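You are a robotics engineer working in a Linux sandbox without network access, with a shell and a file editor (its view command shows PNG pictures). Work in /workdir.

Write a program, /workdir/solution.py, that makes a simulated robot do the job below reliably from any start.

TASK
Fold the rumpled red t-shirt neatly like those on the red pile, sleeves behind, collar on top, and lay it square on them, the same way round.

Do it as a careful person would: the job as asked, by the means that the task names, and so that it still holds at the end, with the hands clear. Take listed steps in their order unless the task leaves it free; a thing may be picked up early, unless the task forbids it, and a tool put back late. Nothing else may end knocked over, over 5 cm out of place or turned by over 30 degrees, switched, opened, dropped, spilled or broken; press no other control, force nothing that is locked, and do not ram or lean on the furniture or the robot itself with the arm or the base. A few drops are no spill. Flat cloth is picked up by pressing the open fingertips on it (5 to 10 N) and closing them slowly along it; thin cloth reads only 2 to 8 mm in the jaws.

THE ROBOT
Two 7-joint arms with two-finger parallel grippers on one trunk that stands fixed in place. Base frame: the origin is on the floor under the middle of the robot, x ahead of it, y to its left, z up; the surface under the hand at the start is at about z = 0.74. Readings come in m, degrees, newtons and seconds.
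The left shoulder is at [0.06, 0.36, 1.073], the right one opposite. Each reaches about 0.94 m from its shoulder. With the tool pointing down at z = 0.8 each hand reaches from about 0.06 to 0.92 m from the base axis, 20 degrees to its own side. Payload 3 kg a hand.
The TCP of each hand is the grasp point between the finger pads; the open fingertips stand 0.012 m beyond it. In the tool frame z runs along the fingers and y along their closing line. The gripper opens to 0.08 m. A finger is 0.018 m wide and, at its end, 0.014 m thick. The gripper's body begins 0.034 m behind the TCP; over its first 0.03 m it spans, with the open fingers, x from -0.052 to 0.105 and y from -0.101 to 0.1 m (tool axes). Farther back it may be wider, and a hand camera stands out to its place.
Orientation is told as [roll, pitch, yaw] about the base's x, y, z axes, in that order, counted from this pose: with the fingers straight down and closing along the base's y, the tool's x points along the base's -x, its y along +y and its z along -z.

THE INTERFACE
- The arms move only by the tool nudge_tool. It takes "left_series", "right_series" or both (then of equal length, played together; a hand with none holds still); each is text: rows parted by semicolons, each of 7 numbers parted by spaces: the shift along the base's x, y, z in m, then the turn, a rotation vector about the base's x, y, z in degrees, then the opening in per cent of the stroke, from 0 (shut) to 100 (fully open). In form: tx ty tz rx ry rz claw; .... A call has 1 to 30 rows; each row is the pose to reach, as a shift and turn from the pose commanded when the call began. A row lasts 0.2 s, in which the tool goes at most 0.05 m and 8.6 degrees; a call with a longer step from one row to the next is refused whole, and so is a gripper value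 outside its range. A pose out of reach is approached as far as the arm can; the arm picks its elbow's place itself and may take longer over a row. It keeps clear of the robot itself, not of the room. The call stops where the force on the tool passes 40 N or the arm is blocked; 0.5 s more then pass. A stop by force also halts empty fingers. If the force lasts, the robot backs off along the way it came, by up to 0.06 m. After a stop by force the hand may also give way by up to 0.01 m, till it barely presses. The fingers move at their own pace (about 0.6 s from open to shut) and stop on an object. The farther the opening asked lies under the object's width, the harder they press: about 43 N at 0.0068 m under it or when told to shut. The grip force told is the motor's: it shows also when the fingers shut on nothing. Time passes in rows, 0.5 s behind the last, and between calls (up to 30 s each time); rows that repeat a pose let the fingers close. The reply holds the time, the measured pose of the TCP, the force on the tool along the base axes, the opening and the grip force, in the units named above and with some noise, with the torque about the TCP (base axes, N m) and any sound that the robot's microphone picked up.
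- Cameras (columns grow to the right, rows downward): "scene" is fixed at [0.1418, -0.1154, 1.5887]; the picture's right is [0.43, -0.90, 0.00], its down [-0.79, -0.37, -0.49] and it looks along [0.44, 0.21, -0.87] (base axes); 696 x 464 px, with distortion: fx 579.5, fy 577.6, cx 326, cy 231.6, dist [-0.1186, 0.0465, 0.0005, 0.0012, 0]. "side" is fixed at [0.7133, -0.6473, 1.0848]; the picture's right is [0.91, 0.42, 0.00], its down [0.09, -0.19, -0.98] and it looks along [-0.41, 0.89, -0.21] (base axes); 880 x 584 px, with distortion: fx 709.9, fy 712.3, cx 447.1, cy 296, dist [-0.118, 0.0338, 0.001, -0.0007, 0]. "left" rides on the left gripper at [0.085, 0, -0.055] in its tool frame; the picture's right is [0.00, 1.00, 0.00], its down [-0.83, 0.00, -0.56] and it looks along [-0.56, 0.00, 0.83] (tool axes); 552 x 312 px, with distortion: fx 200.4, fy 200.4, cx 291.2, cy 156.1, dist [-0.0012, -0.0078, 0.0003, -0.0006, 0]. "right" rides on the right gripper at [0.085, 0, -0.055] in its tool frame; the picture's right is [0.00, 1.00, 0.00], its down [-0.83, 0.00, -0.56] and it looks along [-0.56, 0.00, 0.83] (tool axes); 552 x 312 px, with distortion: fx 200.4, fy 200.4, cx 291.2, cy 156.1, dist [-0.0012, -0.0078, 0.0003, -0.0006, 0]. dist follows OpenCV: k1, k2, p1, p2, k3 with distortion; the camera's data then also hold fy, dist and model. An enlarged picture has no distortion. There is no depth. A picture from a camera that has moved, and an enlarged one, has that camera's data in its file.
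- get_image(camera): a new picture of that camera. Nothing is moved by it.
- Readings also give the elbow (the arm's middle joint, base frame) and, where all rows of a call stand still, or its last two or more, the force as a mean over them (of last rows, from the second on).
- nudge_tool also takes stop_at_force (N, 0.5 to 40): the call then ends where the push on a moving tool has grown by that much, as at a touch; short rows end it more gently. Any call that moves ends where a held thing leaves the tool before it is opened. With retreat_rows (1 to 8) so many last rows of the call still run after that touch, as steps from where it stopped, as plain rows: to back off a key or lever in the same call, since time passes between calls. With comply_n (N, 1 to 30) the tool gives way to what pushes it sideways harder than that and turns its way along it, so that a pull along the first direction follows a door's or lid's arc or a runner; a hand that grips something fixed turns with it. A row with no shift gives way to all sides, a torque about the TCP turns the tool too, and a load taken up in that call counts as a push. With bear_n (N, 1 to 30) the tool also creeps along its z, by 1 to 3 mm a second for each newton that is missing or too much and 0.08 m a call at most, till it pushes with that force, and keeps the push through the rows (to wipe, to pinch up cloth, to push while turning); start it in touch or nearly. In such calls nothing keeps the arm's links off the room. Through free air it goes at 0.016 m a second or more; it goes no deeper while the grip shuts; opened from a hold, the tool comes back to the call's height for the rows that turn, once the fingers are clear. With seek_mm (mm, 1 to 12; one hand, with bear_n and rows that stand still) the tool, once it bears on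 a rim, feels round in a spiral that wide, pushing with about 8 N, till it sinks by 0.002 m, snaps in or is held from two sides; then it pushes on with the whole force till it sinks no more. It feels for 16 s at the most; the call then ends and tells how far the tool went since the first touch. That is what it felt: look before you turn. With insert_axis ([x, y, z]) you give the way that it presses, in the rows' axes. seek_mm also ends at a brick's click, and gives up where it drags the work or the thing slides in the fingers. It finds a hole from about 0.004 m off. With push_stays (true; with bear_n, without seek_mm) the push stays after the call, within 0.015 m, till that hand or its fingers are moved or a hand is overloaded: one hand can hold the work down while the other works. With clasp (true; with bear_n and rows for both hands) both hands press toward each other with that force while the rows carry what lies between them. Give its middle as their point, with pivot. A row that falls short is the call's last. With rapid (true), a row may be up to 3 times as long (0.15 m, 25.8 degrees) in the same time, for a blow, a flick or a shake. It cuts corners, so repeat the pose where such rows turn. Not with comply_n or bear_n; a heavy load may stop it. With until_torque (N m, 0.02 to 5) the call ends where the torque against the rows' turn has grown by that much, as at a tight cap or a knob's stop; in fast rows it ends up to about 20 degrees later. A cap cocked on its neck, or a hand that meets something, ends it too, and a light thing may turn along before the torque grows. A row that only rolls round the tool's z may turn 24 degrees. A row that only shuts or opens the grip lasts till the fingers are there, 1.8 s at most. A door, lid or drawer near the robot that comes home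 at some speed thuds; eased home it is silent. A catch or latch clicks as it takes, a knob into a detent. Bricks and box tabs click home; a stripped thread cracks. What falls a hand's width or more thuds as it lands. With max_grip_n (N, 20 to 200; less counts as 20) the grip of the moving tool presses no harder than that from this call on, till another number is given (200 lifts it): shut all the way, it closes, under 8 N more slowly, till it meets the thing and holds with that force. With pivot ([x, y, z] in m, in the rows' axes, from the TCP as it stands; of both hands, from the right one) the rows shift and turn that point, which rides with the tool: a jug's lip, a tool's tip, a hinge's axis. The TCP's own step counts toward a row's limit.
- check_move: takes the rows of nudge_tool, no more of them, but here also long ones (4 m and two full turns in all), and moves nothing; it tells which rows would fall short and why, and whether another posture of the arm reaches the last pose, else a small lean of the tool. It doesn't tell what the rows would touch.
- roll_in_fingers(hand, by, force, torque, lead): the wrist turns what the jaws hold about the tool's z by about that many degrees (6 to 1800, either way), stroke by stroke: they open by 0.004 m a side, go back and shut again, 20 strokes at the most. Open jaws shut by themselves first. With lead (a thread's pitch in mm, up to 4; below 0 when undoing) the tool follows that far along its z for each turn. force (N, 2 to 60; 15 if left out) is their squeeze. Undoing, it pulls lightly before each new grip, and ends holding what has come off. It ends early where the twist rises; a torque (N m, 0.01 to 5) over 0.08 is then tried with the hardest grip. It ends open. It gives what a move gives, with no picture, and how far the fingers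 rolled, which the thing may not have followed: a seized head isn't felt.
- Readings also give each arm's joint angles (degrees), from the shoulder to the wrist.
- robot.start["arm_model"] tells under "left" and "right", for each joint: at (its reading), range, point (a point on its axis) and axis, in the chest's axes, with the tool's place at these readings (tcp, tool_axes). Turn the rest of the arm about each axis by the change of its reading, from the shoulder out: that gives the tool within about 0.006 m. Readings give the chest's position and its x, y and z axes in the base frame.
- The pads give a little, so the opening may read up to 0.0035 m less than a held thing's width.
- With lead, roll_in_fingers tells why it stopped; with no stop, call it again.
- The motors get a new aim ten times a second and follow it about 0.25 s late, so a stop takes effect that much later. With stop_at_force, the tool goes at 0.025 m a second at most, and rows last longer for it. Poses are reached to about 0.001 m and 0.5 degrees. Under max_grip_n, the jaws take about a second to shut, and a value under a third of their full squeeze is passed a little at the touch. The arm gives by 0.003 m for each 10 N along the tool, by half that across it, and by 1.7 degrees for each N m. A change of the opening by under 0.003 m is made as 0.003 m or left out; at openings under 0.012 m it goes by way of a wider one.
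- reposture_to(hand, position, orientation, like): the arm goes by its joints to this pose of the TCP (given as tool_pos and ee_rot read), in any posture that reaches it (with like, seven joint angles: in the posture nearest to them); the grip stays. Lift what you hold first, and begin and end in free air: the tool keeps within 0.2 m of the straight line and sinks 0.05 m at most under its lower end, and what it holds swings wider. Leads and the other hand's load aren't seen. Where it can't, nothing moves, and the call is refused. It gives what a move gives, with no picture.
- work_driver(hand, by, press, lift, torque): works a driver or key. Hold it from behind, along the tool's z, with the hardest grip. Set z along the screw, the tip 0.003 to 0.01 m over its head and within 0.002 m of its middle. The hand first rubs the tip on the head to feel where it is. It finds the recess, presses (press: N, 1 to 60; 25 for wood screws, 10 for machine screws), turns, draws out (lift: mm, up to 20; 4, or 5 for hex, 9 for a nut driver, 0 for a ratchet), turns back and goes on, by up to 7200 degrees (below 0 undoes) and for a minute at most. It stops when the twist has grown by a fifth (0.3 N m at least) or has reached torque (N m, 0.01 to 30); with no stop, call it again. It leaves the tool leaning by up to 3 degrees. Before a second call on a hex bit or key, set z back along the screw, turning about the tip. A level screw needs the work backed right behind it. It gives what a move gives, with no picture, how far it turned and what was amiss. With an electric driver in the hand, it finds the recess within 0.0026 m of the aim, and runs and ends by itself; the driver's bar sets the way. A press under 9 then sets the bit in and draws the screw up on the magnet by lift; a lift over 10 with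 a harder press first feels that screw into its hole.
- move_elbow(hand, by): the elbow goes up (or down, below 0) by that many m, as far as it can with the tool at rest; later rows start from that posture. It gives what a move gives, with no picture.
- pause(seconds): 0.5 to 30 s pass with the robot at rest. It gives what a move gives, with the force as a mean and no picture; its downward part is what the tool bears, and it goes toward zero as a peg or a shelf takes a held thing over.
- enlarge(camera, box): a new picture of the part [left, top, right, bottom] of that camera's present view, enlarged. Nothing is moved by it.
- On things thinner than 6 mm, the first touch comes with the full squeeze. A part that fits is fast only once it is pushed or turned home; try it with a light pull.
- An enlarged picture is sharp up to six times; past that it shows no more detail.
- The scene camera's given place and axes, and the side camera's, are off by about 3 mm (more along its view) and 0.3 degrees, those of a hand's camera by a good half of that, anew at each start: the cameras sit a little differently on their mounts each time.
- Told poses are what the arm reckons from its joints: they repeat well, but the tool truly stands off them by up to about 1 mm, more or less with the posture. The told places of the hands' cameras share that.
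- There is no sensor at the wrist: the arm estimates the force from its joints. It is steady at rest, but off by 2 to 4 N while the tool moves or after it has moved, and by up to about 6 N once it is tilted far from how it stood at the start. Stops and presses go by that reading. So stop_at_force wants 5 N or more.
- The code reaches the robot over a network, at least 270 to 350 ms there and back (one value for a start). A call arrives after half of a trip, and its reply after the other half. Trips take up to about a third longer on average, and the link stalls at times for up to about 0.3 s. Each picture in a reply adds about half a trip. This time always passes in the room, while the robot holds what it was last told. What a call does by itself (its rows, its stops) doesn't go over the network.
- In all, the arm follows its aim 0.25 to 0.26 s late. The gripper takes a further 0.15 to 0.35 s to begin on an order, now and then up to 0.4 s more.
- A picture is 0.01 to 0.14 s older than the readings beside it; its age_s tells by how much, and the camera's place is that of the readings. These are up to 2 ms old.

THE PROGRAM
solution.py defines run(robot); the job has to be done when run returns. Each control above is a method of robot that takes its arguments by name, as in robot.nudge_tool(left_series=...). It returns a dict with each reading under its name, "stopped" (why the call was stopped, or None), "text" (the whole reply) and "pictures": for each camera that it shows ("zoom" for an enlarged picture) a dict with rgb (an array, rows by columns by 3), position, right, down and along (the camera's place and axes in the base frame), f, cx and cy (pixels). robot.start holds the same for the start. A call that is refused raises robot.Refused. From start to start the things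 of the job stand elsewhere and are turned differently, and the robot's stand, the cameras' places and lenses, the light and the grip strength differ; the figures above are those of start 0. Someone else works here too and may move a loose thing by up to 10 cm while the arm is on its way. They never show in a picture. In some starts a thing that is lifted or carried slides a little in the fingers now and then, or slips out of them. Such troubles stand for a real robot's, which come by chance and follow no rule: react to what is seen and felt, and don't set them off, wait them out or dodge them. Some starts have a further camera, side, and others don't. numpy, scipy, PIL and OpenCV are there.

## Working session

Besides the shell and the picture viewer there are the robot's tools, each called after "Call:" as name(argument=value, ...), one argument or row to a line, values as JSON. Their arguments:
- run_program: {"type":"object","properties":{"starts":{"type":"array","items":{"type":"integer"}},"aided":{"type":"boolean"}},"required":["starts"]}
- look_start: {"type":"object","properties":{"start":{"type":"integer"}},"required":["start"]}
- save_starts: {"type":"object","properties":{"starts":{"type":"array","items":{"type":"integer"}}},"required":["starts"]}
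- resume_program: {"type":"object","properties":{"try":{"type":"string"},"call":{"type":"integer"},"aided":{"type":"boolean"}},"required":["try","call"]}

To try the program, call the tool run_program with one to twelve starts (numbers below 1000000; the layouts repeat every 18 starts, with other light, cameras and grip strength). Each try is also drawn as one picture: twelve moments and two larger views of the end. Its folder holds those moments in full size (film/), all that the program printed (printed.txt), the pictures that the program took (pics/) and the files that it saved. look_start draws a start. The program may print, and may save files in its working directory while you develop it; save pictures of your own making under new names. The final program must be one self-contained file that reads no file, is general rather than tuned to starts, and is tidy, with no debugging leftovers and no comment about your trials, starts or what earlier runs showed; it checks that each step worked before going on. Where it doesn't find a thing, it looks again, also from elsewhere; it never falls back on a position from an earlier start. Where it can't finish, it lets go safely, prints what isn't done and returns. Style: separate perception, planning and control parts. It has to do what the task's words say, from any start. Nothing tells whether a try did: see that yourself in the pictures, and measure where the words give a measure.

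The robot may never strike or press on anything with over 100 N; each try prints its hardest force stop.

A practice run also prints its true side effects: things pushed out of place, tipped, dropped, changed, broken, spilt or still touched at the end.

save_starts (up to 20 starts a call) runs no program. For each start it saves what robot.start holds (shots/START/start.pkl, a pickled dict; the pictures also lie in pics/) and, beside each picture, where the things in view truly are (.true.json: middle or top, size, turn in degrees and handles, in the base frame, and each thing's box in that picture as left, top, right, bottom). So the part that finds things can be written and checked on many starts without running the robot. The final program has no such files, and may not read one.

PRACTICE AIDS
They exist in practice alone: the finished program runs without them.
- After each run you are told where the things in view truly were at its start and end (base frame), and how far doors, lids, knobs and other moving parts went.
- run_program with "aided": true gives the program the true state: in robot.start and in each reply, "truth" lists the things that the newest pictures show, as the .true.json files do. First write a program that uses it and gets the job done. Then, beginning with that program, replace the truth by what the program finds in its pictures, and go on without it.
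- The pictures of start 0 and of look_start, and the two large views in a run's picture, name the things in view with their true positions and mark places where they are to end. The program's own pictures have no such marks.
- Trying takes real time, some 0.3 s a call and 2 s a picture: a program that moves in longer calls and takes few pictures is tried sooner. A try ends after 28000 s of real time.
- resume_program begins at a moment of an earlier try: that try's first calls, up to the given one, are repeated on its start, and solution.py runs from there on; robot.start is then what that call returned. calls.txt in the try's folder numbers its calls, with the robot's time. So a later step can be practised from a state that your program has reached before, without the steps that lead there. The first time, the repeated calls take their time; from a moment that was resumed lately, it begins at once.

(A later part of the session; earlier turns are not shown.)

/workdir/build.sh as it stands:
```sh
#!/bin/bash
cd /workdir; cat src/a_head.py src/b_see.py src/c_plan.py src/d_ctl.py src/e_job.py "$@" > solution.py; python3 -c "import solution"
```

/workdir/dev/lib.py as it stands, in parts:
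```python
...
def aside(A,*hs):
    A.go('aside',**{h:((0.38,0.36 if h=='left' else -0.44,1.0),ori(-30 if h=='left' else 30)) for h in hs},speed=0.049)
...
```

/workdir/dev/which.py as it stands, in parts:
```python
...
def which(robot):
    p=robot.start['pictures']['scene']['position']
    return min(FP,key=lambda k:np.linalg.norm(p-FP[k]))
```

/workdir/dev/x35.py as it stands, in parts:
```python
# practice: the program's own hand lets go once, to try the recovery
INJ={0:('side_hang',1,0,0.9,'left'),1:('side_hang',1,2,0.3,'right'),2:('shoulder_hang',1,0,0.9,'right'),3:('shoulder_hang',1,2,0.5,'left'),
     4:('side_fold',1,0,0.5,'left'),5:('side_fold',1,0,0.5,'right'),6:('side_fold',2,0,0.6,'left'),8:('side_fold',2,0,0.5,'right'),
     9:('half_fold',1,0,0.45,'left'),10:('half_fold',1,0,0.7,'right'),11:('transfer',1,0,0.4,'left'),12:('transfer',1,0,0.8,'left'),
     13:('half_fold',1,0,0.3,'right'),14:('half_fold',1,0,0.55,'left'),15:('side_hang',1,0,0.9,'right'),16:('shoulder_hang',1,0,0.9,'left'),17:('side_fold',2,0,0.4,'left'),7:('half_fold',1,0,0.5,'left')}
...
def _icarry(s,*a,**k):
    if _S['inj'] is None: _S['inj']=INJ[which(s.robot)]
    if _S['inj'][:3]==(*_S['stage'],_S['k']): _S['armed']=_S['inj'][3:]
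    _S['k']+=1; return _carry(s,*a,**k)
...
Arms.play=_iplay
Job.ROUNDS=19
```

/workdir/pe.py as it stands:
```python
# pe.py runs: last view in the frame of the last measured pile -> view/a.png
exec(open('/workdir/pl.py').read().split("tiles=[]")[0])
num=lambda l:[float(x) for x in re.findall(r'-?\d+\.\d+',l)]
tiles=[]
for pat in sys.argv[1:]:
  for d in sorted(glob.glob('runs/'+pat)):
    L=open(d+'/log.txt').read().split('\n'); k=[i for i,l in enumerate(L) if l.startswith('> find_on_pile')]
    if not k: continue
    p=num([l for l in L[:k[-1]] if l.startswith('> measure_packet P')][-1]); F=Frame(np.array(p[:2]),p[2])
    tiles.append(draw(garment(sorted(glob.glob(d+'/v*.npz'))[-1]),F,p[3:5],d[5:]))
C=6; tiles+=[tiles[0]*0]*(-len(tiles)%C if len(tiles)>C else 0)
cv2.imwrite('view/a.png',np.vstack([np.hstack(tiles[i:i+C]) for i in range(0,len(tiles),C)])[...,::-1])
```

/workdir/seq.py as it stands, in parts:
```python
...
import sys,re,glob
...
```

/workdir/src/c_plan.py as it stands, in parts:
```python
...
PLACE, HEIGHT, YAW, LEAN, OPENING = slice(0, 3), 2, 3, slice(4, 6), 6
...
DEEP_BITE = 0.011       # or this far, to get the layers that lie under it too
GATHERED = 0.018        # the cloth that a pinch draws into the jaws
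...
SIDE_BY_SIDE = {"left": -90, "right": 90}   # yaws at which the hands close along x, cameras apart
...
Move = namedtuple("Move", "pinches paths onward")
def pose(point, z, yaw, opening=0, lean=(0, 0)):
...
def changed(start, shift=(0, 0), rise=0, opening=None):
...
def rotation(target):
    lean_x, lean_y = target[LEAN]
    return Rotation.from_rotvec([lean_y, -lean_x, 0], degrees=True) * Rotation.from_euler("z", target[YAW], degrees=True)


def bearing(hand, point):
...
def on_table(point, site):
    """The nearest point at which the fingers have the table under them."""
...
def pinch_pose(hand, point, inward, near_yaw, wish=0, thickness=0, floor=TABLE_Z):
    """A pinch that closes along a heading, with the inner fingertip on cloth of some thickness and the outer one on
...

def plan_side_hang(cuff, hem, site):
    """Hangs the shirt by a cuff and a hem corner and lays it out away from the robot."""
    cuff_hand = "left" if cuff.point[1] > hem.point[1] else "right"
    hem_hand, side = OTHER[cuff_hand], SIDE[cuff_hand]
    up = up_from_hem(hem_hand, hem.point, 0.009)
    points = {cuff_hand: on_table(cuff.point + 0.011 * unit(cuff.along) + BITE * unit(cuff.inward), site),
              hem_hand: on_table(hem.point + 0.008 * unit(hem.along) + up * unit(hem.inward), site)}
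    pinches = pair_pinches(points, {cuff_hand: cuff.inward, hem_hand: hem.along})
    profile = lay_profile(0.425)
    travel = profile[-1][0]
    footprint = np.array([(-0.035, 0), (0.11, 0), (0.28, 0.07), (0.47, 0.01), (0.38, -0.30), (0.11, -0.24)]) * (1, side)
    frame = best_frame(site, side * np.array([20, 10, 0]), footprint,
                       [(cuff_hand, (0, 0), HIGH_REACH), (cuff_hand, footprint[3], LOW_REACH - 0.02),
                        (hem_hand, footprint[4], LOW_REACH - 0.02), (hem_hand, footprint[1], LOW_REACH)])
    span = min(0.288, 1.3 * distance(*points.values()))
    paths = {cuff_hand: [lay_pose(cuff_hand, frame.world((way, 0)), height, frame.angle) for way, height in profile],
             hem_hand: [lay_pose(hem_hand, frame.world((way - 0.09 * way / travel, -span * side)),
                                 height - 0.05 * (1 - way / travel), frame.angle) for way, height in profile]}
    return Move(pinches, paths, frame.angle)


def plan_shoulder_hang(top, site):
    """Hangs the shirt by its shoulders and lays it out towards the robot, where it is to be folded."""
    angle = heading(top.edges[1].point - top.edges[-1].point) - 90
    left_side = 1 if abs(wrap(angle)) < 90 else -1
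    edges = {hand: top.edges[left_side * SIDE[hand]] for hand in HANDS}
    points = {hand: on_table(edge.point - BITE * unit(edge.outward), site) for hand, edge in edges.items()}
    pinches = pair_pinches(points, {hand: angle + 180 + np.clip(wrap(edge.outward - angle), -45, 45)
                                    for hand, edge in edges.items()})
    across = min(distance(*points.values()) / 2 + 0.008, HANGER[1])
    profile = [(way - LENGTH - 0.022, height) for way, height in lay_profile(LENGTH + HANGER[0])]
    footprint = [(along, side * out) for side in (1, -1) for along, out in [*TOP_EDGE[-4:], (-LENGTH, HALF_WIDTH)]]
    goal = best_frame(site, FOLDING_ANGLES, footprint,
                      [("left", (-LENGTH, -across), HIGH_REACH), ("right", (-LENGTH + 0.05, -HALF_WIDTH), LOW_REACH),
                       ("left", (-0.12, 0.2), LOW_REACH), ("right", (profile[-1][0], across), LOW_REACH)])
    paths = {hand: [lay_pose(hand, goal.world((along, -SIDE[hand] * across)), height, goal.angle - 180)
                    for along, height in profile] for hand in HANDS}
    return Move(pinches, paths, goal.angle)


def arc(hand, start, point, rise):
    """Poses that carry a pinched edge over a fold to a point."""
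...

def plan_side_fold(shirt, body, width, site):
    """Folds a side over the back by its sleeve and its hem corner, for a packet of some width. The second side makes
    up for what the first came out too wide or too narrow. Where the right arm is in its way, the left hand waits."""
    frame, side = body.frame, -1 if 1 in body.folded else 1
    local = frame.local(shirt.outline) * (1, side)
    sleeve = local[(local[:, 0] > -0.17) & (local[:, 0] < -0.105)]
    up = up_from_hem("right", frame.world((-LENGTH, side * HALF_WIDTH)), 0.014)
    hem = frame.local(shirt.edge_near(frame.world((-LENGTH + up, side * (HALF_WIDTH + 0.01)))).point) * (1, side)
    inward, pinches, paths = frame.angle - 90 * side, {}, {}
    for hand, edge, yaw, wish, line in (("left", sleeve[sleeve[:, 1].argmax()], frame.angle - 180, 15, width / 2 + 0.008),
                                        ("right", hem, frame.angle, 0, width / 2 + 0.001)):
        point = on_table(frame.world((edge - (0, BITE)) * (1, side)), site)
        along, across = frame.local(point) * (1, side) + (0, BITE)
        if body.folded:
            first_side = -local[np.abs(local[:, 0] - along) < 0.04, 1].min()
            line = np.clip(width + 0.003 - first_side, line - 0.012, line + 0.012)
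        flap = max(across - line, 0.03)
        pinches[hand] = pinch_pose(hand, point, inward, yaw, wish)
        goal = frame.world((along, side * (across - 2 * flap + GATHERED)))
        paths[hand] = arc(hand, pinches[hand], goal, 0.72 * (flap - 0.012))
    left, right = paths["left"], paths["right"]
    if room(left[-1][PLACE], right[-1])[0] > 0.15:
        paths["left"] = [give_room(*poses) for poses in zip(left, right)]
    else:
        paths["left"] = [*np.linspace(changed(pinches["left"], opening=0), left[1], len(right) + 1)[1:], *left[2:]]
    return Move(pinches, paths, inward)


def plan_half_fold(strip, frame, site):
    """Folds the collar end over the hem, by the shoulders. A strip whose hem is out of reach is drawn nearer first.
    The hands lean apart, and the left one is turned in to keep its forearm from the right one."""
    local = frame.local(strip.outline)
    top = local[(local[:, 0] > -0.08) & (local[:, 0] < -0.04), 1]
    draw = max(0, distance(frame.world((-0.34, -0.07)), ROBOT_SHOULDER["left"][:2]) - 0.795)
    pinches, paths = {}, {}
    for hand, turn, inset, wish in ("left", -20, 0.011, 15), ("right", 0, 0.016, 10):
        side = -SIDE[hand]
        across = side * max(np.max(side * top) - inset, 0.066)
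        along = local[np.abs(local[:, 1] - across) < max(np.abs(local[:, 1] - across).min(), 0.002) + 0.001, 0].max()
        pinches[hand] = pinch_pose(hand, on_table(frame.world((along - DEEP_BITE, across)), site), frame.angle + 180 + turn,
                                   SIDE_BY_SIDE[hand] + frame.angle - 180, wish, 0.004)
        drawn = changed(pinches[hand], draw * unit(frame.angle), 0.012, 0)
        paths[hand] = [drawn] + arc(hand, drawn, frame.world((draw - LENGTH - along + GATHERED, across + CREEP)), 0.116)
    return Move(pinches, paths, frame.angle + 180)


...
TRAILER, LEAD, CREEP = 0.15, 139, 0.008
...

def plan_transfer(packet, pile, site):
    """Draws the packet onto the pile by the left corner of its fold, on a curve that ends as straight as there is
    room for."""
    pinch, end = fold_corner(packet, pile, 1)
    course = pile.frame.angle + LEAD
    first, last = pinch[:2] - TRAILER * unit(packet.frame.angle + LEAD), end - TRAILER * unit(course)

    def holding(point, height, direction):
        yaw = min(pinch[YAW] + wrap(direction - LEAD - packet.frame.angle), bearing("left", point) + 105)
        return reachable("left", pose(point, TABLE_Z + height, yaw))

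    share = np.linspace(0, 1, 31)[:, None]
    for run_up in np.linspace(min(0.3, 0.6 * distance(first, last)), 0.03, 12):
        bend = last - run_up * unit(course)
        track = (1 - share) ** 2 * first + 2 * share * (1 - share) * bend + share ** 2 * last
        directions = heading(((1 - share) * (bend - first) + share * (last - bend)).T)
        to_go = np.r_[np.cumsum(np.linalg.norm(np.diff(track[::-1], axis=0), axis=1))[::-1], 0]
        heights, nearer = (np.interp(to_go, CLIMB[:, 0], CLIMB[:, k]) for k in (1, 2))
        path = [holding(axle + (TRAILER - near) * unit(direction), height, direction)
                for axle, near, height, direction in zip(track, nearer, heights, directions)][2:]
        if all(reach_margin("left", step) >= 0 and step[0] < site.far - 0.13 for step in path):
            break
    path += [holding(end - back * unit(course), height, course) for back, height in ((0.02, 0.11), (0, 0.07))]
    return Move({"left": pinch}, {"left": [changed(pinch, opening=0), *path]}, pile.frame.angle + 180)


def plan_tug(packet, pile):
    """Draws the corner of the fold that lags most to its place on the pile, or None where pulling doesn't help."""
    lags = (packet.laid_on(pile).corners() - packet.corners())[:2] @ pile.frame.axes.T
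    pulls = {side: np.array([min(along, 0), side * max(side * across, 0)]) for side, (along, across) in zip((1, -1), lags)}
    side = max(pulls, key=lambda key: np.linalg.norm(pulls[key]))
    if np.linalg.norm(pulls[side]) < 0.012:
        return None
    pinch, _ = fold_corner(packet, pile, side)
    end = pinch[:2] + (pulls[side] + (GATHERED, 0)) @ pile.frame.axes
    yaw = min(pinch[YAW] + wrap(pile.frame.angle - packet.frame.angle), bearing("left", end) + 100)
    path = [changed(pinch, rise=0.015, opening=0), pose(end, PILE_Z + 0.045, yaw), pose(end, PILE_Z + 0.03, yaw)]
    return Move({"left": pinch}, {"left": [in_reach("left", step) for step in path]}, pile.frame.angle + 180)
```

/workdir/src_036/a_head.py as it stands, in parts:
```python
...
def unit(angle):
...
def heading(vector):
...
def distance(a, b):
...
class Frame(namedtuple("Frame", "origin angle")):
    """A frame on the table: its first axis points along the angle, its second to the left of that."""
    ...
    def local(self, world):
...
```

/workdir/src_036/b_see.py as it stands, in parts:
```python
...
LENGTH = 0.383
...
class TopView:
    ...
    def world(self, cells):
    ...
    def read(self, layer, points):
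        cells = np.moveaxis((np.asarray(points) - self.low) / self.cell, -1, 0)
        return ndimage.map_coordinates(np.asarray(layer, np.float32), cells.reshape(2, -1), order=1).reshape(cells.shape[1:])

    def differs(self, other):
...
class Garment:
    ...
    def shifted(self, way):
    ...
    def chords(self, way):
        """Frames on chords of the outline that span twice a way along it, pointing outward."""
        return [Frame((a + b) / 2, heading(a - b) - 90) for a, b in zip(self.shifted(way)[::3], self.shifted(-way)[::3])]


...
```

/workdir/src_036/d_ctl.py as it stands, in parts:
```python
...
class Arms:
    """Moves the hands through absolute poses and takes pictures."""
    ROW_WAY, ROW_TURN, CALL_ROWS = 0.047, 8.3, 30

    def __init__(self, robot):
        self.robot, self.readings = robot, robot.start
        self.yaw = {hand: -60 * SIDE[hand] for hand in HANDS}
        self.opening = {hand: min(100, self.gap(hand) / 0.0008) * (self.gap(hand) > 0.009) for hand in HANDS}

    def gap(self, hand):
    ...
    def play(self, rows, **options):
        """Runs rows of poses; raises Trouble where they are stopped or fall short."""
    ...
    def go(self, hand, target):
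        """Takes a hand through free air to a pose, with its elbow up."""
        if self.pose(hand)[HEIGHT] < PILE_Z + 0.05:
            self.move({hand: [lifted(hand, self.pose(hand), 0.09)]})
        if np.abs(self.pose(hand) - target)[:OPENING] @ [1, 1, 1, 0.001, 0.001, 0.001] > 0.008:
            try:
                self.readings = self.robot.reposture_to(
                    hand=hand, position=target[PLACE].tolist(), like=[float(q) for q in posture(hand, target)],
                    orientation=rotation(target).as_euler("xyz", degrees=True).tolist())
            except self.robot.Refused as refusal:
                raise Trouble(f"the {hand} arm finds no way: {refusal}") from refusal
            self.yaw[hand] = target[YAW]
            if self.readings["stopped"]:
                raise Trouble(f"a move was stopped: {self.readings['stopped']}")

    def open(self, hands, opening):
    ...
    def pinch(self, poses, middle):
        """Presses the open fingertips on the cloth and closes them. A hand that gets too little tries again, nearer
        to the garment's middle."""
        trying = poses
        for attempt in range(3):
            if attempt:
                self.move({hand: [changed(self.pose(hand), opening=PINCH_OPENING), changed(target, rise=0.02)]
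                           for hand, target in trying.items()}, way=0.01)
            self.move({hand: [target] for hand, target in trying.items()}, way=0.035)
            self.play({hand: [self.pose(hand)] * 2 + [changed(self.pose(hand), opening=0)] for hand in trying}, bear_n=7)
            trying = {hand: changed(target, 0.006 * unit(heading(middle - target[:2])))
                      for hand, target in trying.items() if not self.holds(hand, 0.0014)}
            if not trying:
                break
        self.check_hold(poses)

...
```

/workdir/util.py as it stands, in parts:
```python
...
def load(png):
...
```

```bash
cd /workdir && python3 - <<'E'
import re
def sub(f,a,b):
    s=open(f).read(); assert s.count(a)==1,(f,a); open(f,'w').write(s.replace(a,b))
sub('src/b_see.py','''        cells = np.moveaxis((np.asarray(points) - self.low) / self.cell, -1, 0)
        return ndimage.map_coordinates(np.asarray(layer, np.float32), cells.reshape(2, -1), order=1).reshape(cells.shape[1:])
''','''        cells = np.moveaxis((np.asarray(points) - self.low) / self.cell, -1, 0)
        return ndimage.map_coordinates(np.asarray(layer, np.float32), cells, order=1)
''')
sub('src/b_see.py','''        return [Frame((a + b) / 2, heading(a - b) - 90) for a, b in zip(self.shifted(way)[::3], self.shifted(-way)[::3])]
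''','''        ends = zip(self.shifted(way)[::3], self.shifted(-way)[::3])
        return [Frame((a + b) / 2, heading(a - b) - 90) for a, b in ends]
''')
sub('src/c_plan.py','''    lean_x, lean_y = target[LEAN]
    return Rotation.from_rotvec([lean_y, -lean_x, 0], degrees=True) * Rotation.from_euler("z", target[YAW], degrees=True)
''','''    lean_x, lean_y = target[LEAN]
    tilt = Rotation.from_rotvec([lean_y, -lean_x, 0], degrees=True)
    return tilt * Rotation.from_euler("z", target[YAW], degrees=True)
''')
sub('src/c_plan.py','''    for hand, edge, yaw, wish, line in (("left", sleeve[sleeve[:, 1].argmax()], frame.angle - 180, 15, width / 2 + 0.008),
                                        ("right", hem, frame.angle, 0, width / 2 + 0.001)):
''','''    for hand, edge, yaw, wish, line in (
            ("left", sleeve[sleeve[:, 1].argmax()], frame.angle - 180, 15, width / 2 + 0.008),
            ("right", hem, frame.angle, 0, width / 2 + 0.001)):
''')
sub('src/c_plan.py','''        along = local[np.abs(local[:, 1] - across) < max(np.abs(local[:, 1] - across).min(), 0.002) + 0.001, 0].max()
        pinches[hand] = pinch_pose(hand, on_table(frame.world((along - DEEP_BITE, across)), site), frame.angle + 180 + turn,
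                                   SIDE_BY_SIDE[hand] + frame.angle - 180, wish, 0.004)
        drawn = changed(pinches[hand], draw * unit(frame.angle), 0.012, 0)
        paths[hand] = [drawn] + arc(hand, drawn, frame.world((draw - LENGTH - along + GATHERED, across + CREEP)), 0.116)
    return Move(pinches, paths, frame.angle + 180)
''','''        aside = np.abs(local[:, 1] - across)
        along = local[aside < max(aside.min(), 0.002) + 0.001, 0].max()
        point = on_table(frame.world((along - DEEP_BITE, across)), site)
        pinches[hand] = pinch_pose(hand, point, onward + turn, SIDE_BY_SIDE[hand] + onward, wish, 0.004)
        drawn = changed(pinches[hand], draw * unit(frame.angle), 0.012, 0)
        goal = frame.world((draw - LENGTH - along + GATHERED, across + CREEP))
        paths[hand] = [drawn, *arc(hand, drawn, goal, 0.116)]
    return Move(pinches, paths, onward)
''')
sub('src/c_plan.py','''ROBOT_SHOULDER["left"][:2]) - 0.795)
    pinches, paths = {}, {}
''','''ROBOT_SHOULDER["left"][:2]) - 0.795)
    onward, pinches, paths = frame.angle - 180, {}, {}
''')
sub('src/c_plan.py','''    pulls = {side: np.array([min(along, 0), side * max(side * across, 0)]) for side, (along, across) in zip((1, -1), lags)}
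''','''    pulls = {side: np.array([min(along, 0), side * max(side * across, 0)])
             for side, (along, across) in zip((1, -1), lags)}
''')
sub('src/d_ctl.py','''            self.play({hand: [self.pose(hand)] * 2 + [changed(self.pose(hand), opening=0)] for hand in trying}, bear_n=7)
''','''            closing = {hand: [self.pose(hand)] * 2 + [changed(self.pose(hand), opening=0)] for hand in trying}
            self.play(closing, bear_n=7)
''')
E
awk 'length>120{print FILENAME":"FNR": "length}' src/*.py; tail -c 200 src/b_see.py | cat -A | tail -3; tail -c 100 src/c_plan.py | cat -A | tail -3;  tail -c 100 src/d_ctl.py | cat -A | tail -3
python3 - <<'E'
import pickle
S=[360,361,362,363,364,365,366,368,371,372,374,376]
T=[('side_hang',1,0,0.9,'left'),('transfer',1,0,0.55,'left'),('side_hang',1,2,0.3,'right'),('shoulder_hang',1,0,0.9,'right'),('shoulder_hang',1,2,0.5,'left'),
   ('transfer',1,0,0.25,'left'),('shoulder_hang',1,0,0.9,'left'),('half_fold',1,0,0.45,'left'),('transfer',1,0,0.8,'left'),('half_fold',1,0,0.7,'right'),('side_fold',1,0,0.5,'left'),('side_fold',2,0,0.5,'right')]
tab={}
for n,t in zip(S,T):
    st=pickle.load(open(f'/workdir/shots/{n}/start.pkl','rb')); tab[tuple(round(float(x),4) for x in st['pictures']['scene']['position'])]=t
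src=open('/workdir/dev/x35.py').read()
body=src[src.index('_S=dict'):].replace("INJ[which(s.robot)]","INJ[min(INJ,key=lambda k:distance(k,s.robot.start['pictures']['scene']['position']))]").replace('Job.ROUNDS=19','Job.ROUNDS=22')
open('/workdir/dev/x38.py','w').write("\n# practice: the program's own hand lets go once, to try the recovery\nINJ=%r\n"%tab+body)
E
./build.sh dev/dbg.py && timeout 200 python3 dry.py 036_start349 | tail -4 | cut -c1-150; python3 fake.py 2>&1 | grep -c '!'; ./build.sh dev/dbg.py dev/x38.py
```

```text
    return Site(near, far, right, pile.outline[:, 1].min())$
$
$
Move({"left": pinch}, {"left": [in_reach("left", step) for step in path]}, pile.frame.angle + 180)$
$
return self.robot.enlarge(camera=camera, box=[int(k) for k in (*low, *high)])["pictures"]["zoom"]$
$
$
> plan_transfer M[{l:(0.662 0.004 0.767 53.787 8.668 -6.347 42.000)} {l:l[(0.662 0.004 0.767 53.787 8.668 -6.3
> plan_tug M[{l:(0.751 0.309 0.807 -63.454 9.610 4.801 42.000)} {l:l[(0.751 0.309 0.822 -63.454 9.610 4.801 0.
The shirt lies folded on the pile.
  !all     gap 0.160 HH ey 0.39 ty 0.54 err 0.000 lim 23 l2 low 0.011
16
```

```bash
cd /workdir && echo >> src/c_plan.py && ./build.sh dev/dbg.py dev/x38.py && grep -n -B4 "^# Control" solution.py | cut -c1-60
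```

```text
825-    return Move({"left": pinch}, {"left": [in_reach("lef
826-
827-
828-# ------------------------------------------------------
829:# Control
```

Call:
run_program(
  starts=[360,361,362,363,364,365,366,368,371,372,374,376],
)

```text
start 360: the program ran to its end; ended at 605 s after 282 calls; force stops 0; side effects: none; picture: runs/039_start360/film.png
truly, at the start (base frame, m): red t-shirt middle [0.508, -0.002, 0.756], its own corners (two of the hem, then the upper outer ends) [[0.432, -0.047, 0.742], [0.603, -0.126, 0.752], [0.59, -0.022, 0.749], [0.538, 0.106, 0.741]], the middle of its top edge [0.59, -0.051, 0.747], 36% lying open; folded red t-shirt middle [0.606, 0.269, 0.77], turned -88.0 degrees; folded red t-shirt middle [0.612, 0.274, 0.75], turned -90.0 degrees; red clamp bar middle [0.522, -0.497, 0.758], turned 0.0 degrees; bar rest middle [0.522, -0.525, 0.746], turned -90.0 degrees; cork strip middle [0.522, -0.553, 0.755], turned 0.0 degrees
truly, at the end (base frame, m): red t-shirt middle [0.605, 0.263, 0.793], its own corners (two of the hem, then the upper outer ends) [[0.685, 0.287, 0.789], [0.684, 0.237, 0.79], [0.615, 0.235, 0.796], [0.629, 0.241, 0.788]], the middle of its top edge [0.7, 0.251, 0.787], 28% lying open; folded red t-shirt middle [0.606, 0.269, 0.77], turned -88.0 degrees
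Letting go to look again: injected slip.
The shirt lies folded on the pile.

start 361: the program ran to its end; ended at 405 s after 266 calls; force stops 0; side effects: none; picture: runs/039_start361/film.png
truly, at the start (base frame, m): red t-shirt middle [0.604, 0.049, 0.756], its own corners (two of the hem, then the upper outer ends) [[0.549, -0.022, 0.742], [0.738, -0.031, 0.752], [0.688, 0.061, 0.749], [0.591, 0.16, 0.741]], the middle of its top edge [0.698, 0.033, 0.747], 36% lying open; folded red t-shirt middle [0.585, 0.383, 0.77], turned -72.0 degrees; folded red t-shirt middle [0.588, 0.394, 0.75], turned -74.0 degrees; red clamp bar middle [0.522, -0.447, 0.758], turned 0.0 degrees; bar rest middle [0.522, -0.475, 0.746], turned -90.0 degrees; cork strip middle [0.522, -0.503, 0.755], turned 0.0 degrees
truly, at the end (base frame, m): red t-shirt middle [0.749, 0.219, 0.753], its own corners (two of the hem, then the upper outer ends) [[0.82, 0.157, 0.749], [0.742, 0.123, 0.75], [0.775, 0.222, 0.764], [0.751, 0.225, 0.745]], the middle of its top edge [0.783, 0.134, 0.762], 27% lying open; folded red t-shirt middle [0.585, 0.383, 0.77], turned -72.0 degrees; red clamp bar middle [0.522, -0.447, 0.758], turned 0.0 degrees; folded red t-shirt middle [0.588, 0.394, 0.75], turned -74.0 degrees
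Letting go to look again: injected slip.
Letting go to look again: the right arm finds no way: it found no way there; nothing moved.
Letting go to look again: the right arm finds no way: it found no way there; nothing moved.
Letting go to look again: the right arm finds no way: it found no way there; nothing moved.
Letting go to look again: the right arm finds no way: it found no way there; nothing moved.
Letting go to look again: the right arm finds no way: it found no way there; nothing moved.
Letting go to look again: the right arm finds no way: it found no way there; nothing moved.
Letting go to look again: the right arm finds no way: it found no way there; nothing moved.
Letting go to look again: the right arm finds no way: it found no way there; nothing moved.
Letting go to look again: the right arm finds no way: it found no way there; nothing moved.
Letting go to look again: the right arm finds no way: it found no way there; nothing moved.
Letting go to look again: the right arm finds no way: it found no way there; nothing moved.
Letting go to look again: the right arm finds no way: it found no way there; nothing moved.
Letting go to look again: the right arm finds no way: it found no way there; nothing moved.
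Letting go to look again: the right arm finds no way: it found no way there; nothing moved.
Letting go to look again: the right arm finds no way: it found no way there; nothing moved.
Letting go to look again: the right arm finds no way: it found no way there; nothing moved.
Not done: the folded shirt isn't on the pile.

start 362: the program ran to its end; ended at 486 s after 230 calls; force stops 0; side effects: none; picture: runs/039_start362/film.png
truly, at the start (base frame, m): red t-shirt middle [0.566, -0.026, 0.756], its own corners (two of the hem, then the upper outer ends) [[0.521, -0.102, 0.742], [0.709, -0.089, 0.752], [0.648, -0.003, 0.749], [0.54, 0.083, 0.741]], the middle of its top edge [0.662, -0.03, 0.747], 36% lying open; folded red t-shirt middle [0.608, 0.283, 0.77], turned -114.0 degrees; folded red t-shirt middle [0.611, 0.285, 0.75], turned -116.0 degrees; red clamp bar middle [0.522, -0.497, 0.758], turned 0.0 degrees; bar rest middle [0.522, -0.525, 0.746], turned -90.0 degrees; cork strip middle [0.522, -0.553, 0.755], turned 0.0 degrees
truly, at the end (base frame, m): red t-shirt middle [0.605, 0.285, 0.793], its own corners (two of the hem, then the upper outer ends) [[0.711, 0.304, 0.792], [0.659, 0.221, 0.795], [0.63, 0.284, 0.795], [0.576, 0.301, 0.785]], the middle of its top edge [0.691, 0.244, 0.788], 28% lying open; folded red t-shirt middle [0.608, 0.283, 0.77], turned -114.0 degrees
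Letting go to look again: injected slip.
The shirt lies folded on the pile.

start 363: the program ran to its end; ended at 486 s after 228 calls; force stops 0; side effects: none; picture: runs/039_start363/film.png
truly, at the start (base frame, m): red t-shirt middle [0.498, -0.024, 0.756], its own corners (two of the hem, then the upper outer ends) [[0.416, -0.06, 0.742], [0.577, -0.159, 0.752], [0.577, -0.053, 0.749], [0.54, 0.08, 0.741]], the middle of its top edge [0.573, -0.083, 0.747], 36% lying open; folded red t-shirt middle [0.416, 0.387, 0.77], turned -91.0 degrees; folded red t-shirt middle [0.422, 0.392, 0.75], turned -93.0 degrees; red clamp bar middle [0.472, -0.447, 0.758], turned 0.0 degrees; bar rest middle [0.472, -0.475, 0.746], turned -90.0 degrees; cork strip middle [0.472, -0.503, 0.755], turned 0.0 degrees
truly, at the end (base frame, m): red t-shirt middle [0.419, 0.382, 0.795], its own corners (two of the hem, then the upper outer ends) [[0.501, 0.396, 0.797], [0.497, 0.361, 0.79], [0.447, 0.404, 0.801], [0.394, 0.393, 0.793]], the middle of its top edge [0.517, 0.371, 0.792], 26% lying open; folded red t-shirt middle [0.416, 0.387, 0.77], turned -91.0 degrees; folded red t-shirt middle [0.422, 0.392, 0.75], turned -93.0 degrees; red clamp bar middle [0.472, -0.447, 0.758], turned 0.0 degrees; bar rest middle [0.472, -0.475, 0.746], turned -90.0 degrees; cork strip middle [0.472, -0.503, 0.755], turned 0.0 degrees
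Letting go to look again: injected slip.
The shirt lies folded on the pile.

start 364: the program ran to its end; ended at 743 s after 359 calls; force stops 0; side effects: none; picture: runs/039_start364/film.png
truly, at the start (base frame, m): red t-shirt middle [0.505, 0.09, 0.756], its own corners (two of the hem, then the upper outer ends) [[0.42, 0.062, 0.742], [0.571, -0.052, 0.752], [0.581, 0.053, 0.749], [0.557, 0.189, 0.741]], the middle of its top edge [0.574, 0.024, 0.747], 36% lying open; folded red t-shirt middle [0.507, 0.34, 0.77], turned -127.0 degrees; folded red t-shirt middle [0.507, 0.344, 0.75], turned -130.0 degrees; red clamp bar middle [0.472, -0.397, 0.758], turned 0.0 degrees
truly, at the end (base frame, m): red t-shirt middle [0.491, 0.35, 0.793], its own corners (two of the hem, then the upper outer ends) [[0.575, 0.334, 0.794], [0.529, 0.279, 0.789], [0.511, 0.332, 0.79], [0.487, 0.311, 0.789]], the middle of its top edge [0.576, 0.299, 0.784], 28% lying open; folded red t-shirt middle [0.506, 0.341, 0.77], turned -127.0 degrees; red clamp bar middle [0.472, -0.397, 0.758], turned 0.0 degrees; folded red t-shirt middle [0.507, 0.345, 0.75], turned -130.0 degrees; cork strip middle [0.472, -0.453, 0.755], turned 0.0 degrees; bar rest middle [0.472, -0.425, 0.746], turned -90.0 degrees
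Letting go to look again: injected slip.
Letting go to look again: the left arm finds no way: it found no way there; nothing moved.
The shirt lies folded on the pile.

start 365: the program ran to its end; ended at 291 s after 152 calls; force stops 0; side effects: none; picture: runs/039_start365/film.png
truly, at the start (base frame, m): red t-shirt middle [0.579, 0.05, 0.756], its own corners (two of the hem, then the upper outer ends) [[0.513, -0.01, 0.742], [0.697, -0.051, 0.752], [0.663, 0.048, 0.749], [0.585, 0.162, 0.741]], the middle of its top edge [0.669, 0.019, 0.747], 36% lying open; folded red t-shirt middle [0.489, 0.354, 0.77], turned -112.0 degrees; folded red t-shirt middle [0.492, 0.356, 0.75], turned -115.0 degrees; red clamp bar middle [0.522, -0.447, 0.758], turned 0.0 degrees; bar rest middle [0.522, -0.475, 0.746], turned -90.0 degrees; cork strip middle [0.522, -0.503, 0.755], turned 0.0 degrees
truly, at the end (base frame, m): red t-shirt middle [0.48, 0.358, 0.793], its own corners (two of the hem, then the upper outer ends) [[0.564, 0.334, 0.788], [0.544, 0.283, 0.793], [0.508, 0.365, 0.793], [0.473, 0.375, 0.793]], the middle of its top edge [0.566, 0.333, 0.791], 29% lying open; folded red t-shirt middle [0.489, 0.354, 0.77], turned -112.0 degrees; folded red t-shirt middle [0.492, 0.356, 0.75], turned -115.0 degrees; red clamp bar middle [0.522, -0.447, 0.758], turned 0.0 degrees
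Letting go to look again: injected slip.
The shirt lies folded on the pile.

start 366: the program ran to its end; ended at 788 s after 391 calls; force stops 0; side effects: none; picture: runs/039_start366/film.png
truly, at the start (base frame, m): red t-shirt middle [0.509, -0.001, 0.756], its own corners (two of the hem, then the upper outer ends) [[0.451, -0.068, 0.742], [0.639, -0.089, 0.752], [0.593, 0.006, 0.749], [0.503, 0.111, 0.741]], the middle of its top edge [0.602, -0.022, 0.747], 37% lying open; folded red t-shirt middle [0.554, 0.352, 0.77], turned -59.0 degrees; folded red t-shirt middle [0.554, 0.358, 0.75], turned -61.0 degrees; red clamp bar middle [0.472, -0.447, 0.758], turned 0.0 degrees; bar rest middle [0.472, -0.475, 0.746], turned -90.0 degrees; cork strip middle [0.472, -0.503, 0.755], turned 0.0 degrees
truly, at the end (base frame, m): red t-shirt middle [0.546, 0.344, 0.793], its own corners (two of the hem, then the upper outer ends) [[0.6, 0.417, 0.79], [0.634, 0.364, 0.79], [0.56, 0.387, 0.792], [0.588, 0.327, 0.795]], the middle of its top edge [0.632, 0.381, 0.788], 28% lying open; folded red t-shirt middle [0.547, 0.354, 0.77], turned -57.0 degrees; red clamp bar middle [0.472, -0.447, 0.758], turned 0.0 degrees; folded red t-shirt middle [0.554, 0.358, 0.75], turned -61.0 degrees; bar rest middle [0.472, -0.475, 0.746], turned -90.0 degrees; cork strip middle [0.472, -0.503, 0.755], turned 0.0 degrees
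Letting go to look again: injected slip.
Letting go to look again: a move was stopped: stopped in row 23 (left hand): the arm was blocked; the commanded pose is now the measured one.
Letting go to look again: the left arm finds no way: it found no way there; nothing moved.
The shirt lies folded on the pile.

start 368: the program ran to its end; ended at 575 s after 283 calls; force stops 0; side effects: none; picture: runs/039_start368/film.png
truly, at the start (base frame, m): red t-shirt middle [0.543, 0.038, 0.756], its own corners (two of the hem, then the upper outer ends) [[0.457, 0.015, 0.742], [0.601, -0.107, 0.752], [0.617, -0.003, 0.749], [0.601, 0.134, 0.741]], the middle of its top edge [0.608, -0.031, 0.747], 37% lying open; folded red t-shirt middle [0.467, 0.285, 0.77], turned -79.0 degrees; folded red t-shirt middle [0.472, 0.295, 0.75], turned -82.0 degrees; red clamp bar middle [0.472, -0.447, 0.758], turned 0.0 degrees; bar rest middle [0.472, -0.475, 0.746], turned -90.0 degrees; cork strip middle [0.472, -0.503, 0.755], turned 0.0 degrees
truly, at the end (base frame, m): red t-shirt middle [0.462, 0.288, 0.794], its own corners (two of the hem, then the upper outer ends) [[0.529, 0.331, 0.787], [0.532, 0.279, 0.789], [0.485, 0.312, 0.801], [0.454, 0.304, 0.788]], the middle of its top edge [0.56, 0.31, 0.782], 28% lying open; folded red t-shirt middle [0.465, 0.286, 0.77], turned -78.0 degrees; folded red t-shirt middle [0.469, 0.296, 0.75], turned -81.0 degrees; red clamp bar middle [0.472, -0.447, 0.758], turned 0.0 degrees; bar rest middle [0.472, -0.475, 0.746], turned -90.0 degrees; cork strip middle [0.472, -0.503, 0.755], turned 0.0 degrees
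Letting go to look again: injected slip.
The shirt lies folded on the pile.

start 371: the program ran to its end; ended at 257 s after 134 calls; force stops 0; side effects: none; picture: runs/039_start371/film.png
truly, at the start (base frame, m): red t-shirt middle [0.505, 0.039, 0.756], its own corners (two of the hem, then the upper outer ends) [[0.441, -0.023, 0.742], [0.626, -0.06, 0.752], [0.589, 0.039, 0.749], [0.508, 0.151, 0.741]], the middle of its top edge [0.596, 0.01, 0.747], 37% lying open; folded red t-shirt middle [0.489, 0.362, 0.77], turned -101.0 degrees; folded red t-shirt middle [0.493, 0.365, 0.75], turned -103.0 degrees; red clamp bar middle [0.472, -0.497, 0.758], turned 0.0 degrees
truly, at the end (base frame, m): red t-shirt middle [0.486, 0.366, 0.792], its own corners (two of the hem, then the upper outer ends) [[0.573, 0.377, 0.789], [0.559, 0.302, 0.79], [0.496, 0.395, 0.8], [0.502, 0.353, 0.792]], the middle of its top edge [0.58, 0.346, 0.787], 29% lying open; folded red t-shirt middle [0.488, 0.362, 0.77], turned -101.0 degrees; folded red t-shirt middle [0.493, 0.365, 0.75], turned -103.0 degrees; red clamp bar middle [0.472, -0.497, 0.758], turned 0.0 degrees
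Letting go to look again: injected slip.
The shirt lies folded on the pile.

start 372: the program ran to its end; ended at 584 s after 292 calls; force stops 0; side effects: none; picture: runs/039_start372/film.png
truly, at the start (base frame, m): red t-shirt middle [0.516, 0.021, 0.756], its own corners (two of the hem, then the upper outer ends) [[0.434, -0.014, 0.742], [0.595, -0.114, 0.752], [0.595, -0.009, 0.749], [0.558, 0.124, 0.741]], the middle of its top edge [0.591, -0.038, 0.747], 36% lying open; folded red t-shirt middle [0.458, 0.425, 0.77], turned -95.0 degrees; folded red t-shirt middle [0.463, 0.429, 0.75], turned -97.0 degrees; red clamp bar middle [0.472, -0.397, 0.758], turned 0.0 degrees; bar rest middle [0.472, -0.425, 0.746], turned -90.0 degrees; cork strip middle [0.472, -0.453, 0.755], turned 0.0 degrees; rake brush leaflet middle [0.746, -0.63, 0.873], turned -90.0 degrees
truly, at the end (base frame, m): red t-shirt middle [0.448, 0.425, 0.793], its own corners (two of the hem, then the upper outer ends) [[0.535, 0.443, 0.788], [0.519, 0.379, 0.791], [0.471, 0.467, 0.794], [0.481, 0.406, 0.788]], the middle of its top edge [0.544, 0.413, 0.784], 28% lying open; folded red t-shirt middle [0.455, 0.427, 0.77], turned -93.0 degrees; red clamp bar middle [0.472, -0.397, 0.758], turned 0.0 degrees; folded red t-shirt middle [0.461, 0.431, 0.75], turned -96.0 degrees; cork strip middle [0.472, -0.453, 0.755], turned 0.0 degrees; bar rest middle [0.472, -0.425, 0.746], turned -90.0 degrees
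Letting go to look again: injected slip.
The shirt lies folded on the pile.

start 374: the program ran to its end; ended at 386 s after 196 calls; force stops 0; side effects: none; picture: runs/039_start374/film.png
truly, at the start (base frame, m): red t-shirt middle [0.569, 0.0, 0.756], its own corners (two of the hem, then the upper outer ends) [[0.498, -0.053, 0.742], [0.678, -0.112, 0.752], [0.653, -0.01, 0.749], [0.586, 0.111, 0.741]], the middle of its top edge [0.656, -0.039, 0.747], 36% lying open; red clamp bar middle [0.522, -0.497, 0.758], turned 0.0 degrees; folded red t-shirt middle [0.458, 0.338, 0.77], turned -83.0 degrees; folded red t-shirt middle [0.463, 0.347, 0.75], turned -85.0 degrees; bar rest middle [0.522, -0.525, 0.746], turned -90.0 degrees; cork strip middle [0.522, -0.553, 0.755], turned 0.0 degrees
truly, at the end (base frame, m): red t-shirt middle [0.448, 0.333, 0.793], its own corners (two of the hem, then the upper outer ends) [[0.516, 0.387, 0.79], [0.527, 0.309, 0.791], [0.461, 0.315, 0.809], [0.45, 0.298, 0.794]], the middle of its top edge [0.545, 0.346, 0.782], 28% lying open; folded red t-shirt middle [0.456, 0.339, 0.77], turned -83.0 degrees; folded red t-shirt middle [0.463, 0.347, 0.75], turned -85.0 degrees
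Letting go to look again: a move was stopped: stopped in row 4 (right hand): the held thing left the tool; the commanded pose is now the measured one.
Letting go to look again: injected slip.
The shirt lies folded on the pile.

start 376: the program ran to its end; ended at 273 s after 138 calls; force stops 0; side effects: none; picture: runs/039_start376/film.png
truly, at the start (base frame, m): red t-shirt middle [0.576, 0.01, 0.756], its own corners (two of the hem, then the upper outer ends) [[0.51, -0.049, 0.742], [0.693, -0.093, 0.752], [0.66, 0.007, 0.749], [0.584, 0.122, 0.741]], the middle of its top edge [0.666, -0.022, 0.747], 36% lying open; folded red t-shirt middle [0.462, 0.214, 0.77], turned -79.0 degrees; folded red t-shirt middle [0.466, 0.223, 0.75], turned -82.0 degrees; red clamp bar middle [0.522, -0.497, 0.758], turned 0.0 degrees; bar rest middle [0.522, -0.525, 0.746], turned -90.0 degrees; cork strip middle [0.522, -0.553, 0.755], turned 0.0 degrees
truly, at the end (base frame, m): red t-shirt middle [0.462, 0.204, 0.793], its own corners (two of the hem, then the upper outer ends) [[0.546, 0.212, 0.792], [0.546, 0.159, 0.791], [0.474, 0.221, 0.8], [0.447, 0.261, 0.796]], the middle of its top edge [0.555, 0.209, 0.791], 28% lying open; folded red t-shirt middle [0.459, 0.214, 0.77], turned -79.0 degrees; folded red t-shirt middle [0.466, 0.223, 0.75], turned -82.0 degrees
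Letting go to look again: injected slip.
The shirt lies folded on the pile.
```

```bash
cd /workdir; python3 seq.py '039_*' | sed -E 's/ [lr][0-9]+\.[0-9]//g'; python3 te.py '039_*'; python3 pe.py '039_*'
```

```text
039_start360 SIDE INJ | v3 SIDE | v4 SHLD | v5 BFF SHLD | v6 BTF SHLD | v7 BFF SIDE | v8 BFF SHLD | v9 SIDE | v10 BFF SHLD | v11 BFF SIDE | v12 BFF SHLD | v13 BTT sf | v14 sf | v15 hf | v16 | v17 tr | v18
039_start361 SIDE | v3 SHLD | v4 BTT sf | v5 sf | v6 hf | v7 | v8 tr INJ | v9 | v10 | v11 | v12 | v13 | v14 | v15 | v16 | v17 | v18 | v19 | v20 | v21 | v22 | v23 | v24
039_start362 SIDE INJ | v3 SIDE | v4 SHLD | v5 BTF SHLD | v6 BTF SIDE | v7 SIDE | v8 SIDE | v9 SHLD | v10 BTF sf | v11 sf | v12 hf | v13 | v14 tr | v15
039_start363 SIDE | v3 SHLD INJ | v4 SIDE | v5 SHLD | v6 BFF SIDE | v7 BFF SHLD | v8 BFF SIDE | v9 BFF SHLD | v10 BTT sf | v11 sf | v12 hf | v13 | v14 tr | v15
039_start364 SIDE | v3 SHLD INJ | v4 SIDE | v5 SIDE | v6 SIDE | v7 SIDE | v8 SIDE | v9 SHLD | v10 BFF SIDE | v11 BFF SHLD | v12 BFF SIDE | v13 SIDE SIDE | v14 SIDE | v15 SIDE SIDE | v16 SIDE | v17 SHLD | v18 BTF sf | v19 sf | v20 hf | v21 | v22 tr | v23
039_start365 SIDE | v3 SHLD | v4 BTT sf | v5 sf | v6 hf | v7 | v8 tr INJ | v9 | v10 | v11 tr | v12
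039_start366 SIDE | v3 SHLD INJ | v4 SIDE | v5 SIDE | v6 SIDE | v7 SIDE SIDE | v8 SIDE SIDE SIDE STOP | v9 SIDE | v10 SIDE SIDE | v11 SIDE SIDE SIDE SIDE SIDE | v12 SIDE SIDE | v13 SIDE | v14 BFF SIDE | v15 SIDE | v16 SIDE | v17 BFF SIDE | v18 BTF SHLD | v19 BTT sf | v20 sf | v21 hf | v22 | v23 tr | v24 tug
039_start368 SIDE | v3 SHLD | v4 BTT sf | v5 sf | v6 hf INJ | v7 SIDE | v8 SIDE | v9 SIDE | v10 SIDE | v11 SIDE | v12 BFF SHLD | v13 BTT sf | v14 sf | v15 hf | v16 | v17 tr | v18
039_start371 SIDE | v3 SHLD | v4 BTT sf | v5 sf | v6 hf | v7 | v8 tr INJ | v9 tug | v10
039_start372 SIDE | v3 SHLD | v4 BTF SHLD | v5 BTT sf | v6 sf | v7 hf INJ | v8 SIDE | v9 SIDE | v10 BTF SIDE | v11 BFF SHLD | v12 BFF SIDE | v13 BFF SHLD | v14 BTT sf | v15 sf | v16 hf | v17 | v18 tr | v19
039_start374 SIDE STOP | v3 SIDE | v4 SHLD | v5 BTT sf INJ | v6 SHLD | v7 BTF SHLD | v8 BTF sf | v9 sf | v10 hf | v11 | v12 tr | v13
039_start376 SIDE | v3 SHLD | v4 BTT sf | v5 sf INJ | v6 sf | v7 hf | v8 | v9 tr | v10 tug
039_start360 hd   0 turn  41 dist 0.37 pk 197x179 | ang -4 mid   5  -1 mis 11
039_start361 hd  18 turn  64 dist 0.36 pk 184x180 | ang  5 mid  -5  -5 mis 14 | ang  3 mid  -5  -5 mis 10 | ang  4 mid  -6  -7 mis 13 | ang  5 mid  -6  -6 mis 14 | ang  3 mid  -6  -7 mis 12 | ang  3 mid  -6  -6 mis 11 | ang  3 mid  -6  -6 mis 11 | ang  4 mid  -5  -7 mis 13 | ang  3 mid  -5  -6 mis 11 | ang  5 mid  -6  -6 mis 14 | ang  3 mid  -6  -7 mis 12 | ang  3 mid  -6  -7 mis 12 | ang  5 mid  -6  -6 mis 14 | ang  3 mid  -6  -7 mis 12 | ang  3 mid  -6  -7 mis 12 | ang  4 mid  -6  -6 mis 13
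039_start362 hd -24 turn  18 dist 0.43 pk 180x183 | ang  3 mid  -8   2 mis 13
039_start363 hd  -0 turn  42 dist 0.46 pk 172x176 | ang -5 mid  -7  -1 mis 15
039_start364 hd -38 turn   4 dist 0.49 pk 197x178 | ang  0 mid  -8   5 mis  8
039_start365 hd -23 turn  22 dist 0.46 pk 189x175 | ang  7 mid  -1  -6 mis 18 | ang-26 mid 252 -284 mis 335 | ang  6 mid  -1  -7 mis 18 | ang  5 mid  -7   6 mis 15
039_start366 hd  31 turn  75 dist 0.34 pk 194x178 | ang -6 mid  -9  -2 mis 19
039_start368 hd  10 turn  51 dist 0.42 pk 200x177 | ang  3 mid   1   5 mis 10
039_start371 hd -11 turn  38 dist 0.42 pk 183x183 | ang  2 mid  56 -49 mis 59 | ang  2 mid  -5   8 mis 11
039_start372 hd  -5 turn  35 dist 0.45 pk 196x175 | ang -1 mid  -4  -1 mis  5
039_start374 hd   7 turn  49 dist 0.42 pk 203x180 | ang -1 mid  -2  -0 mis  4
039_start376 hd  11 turn  58 dist 0.34 pk 177x182 | ang -9 mid  -8 -13 mis 28
```

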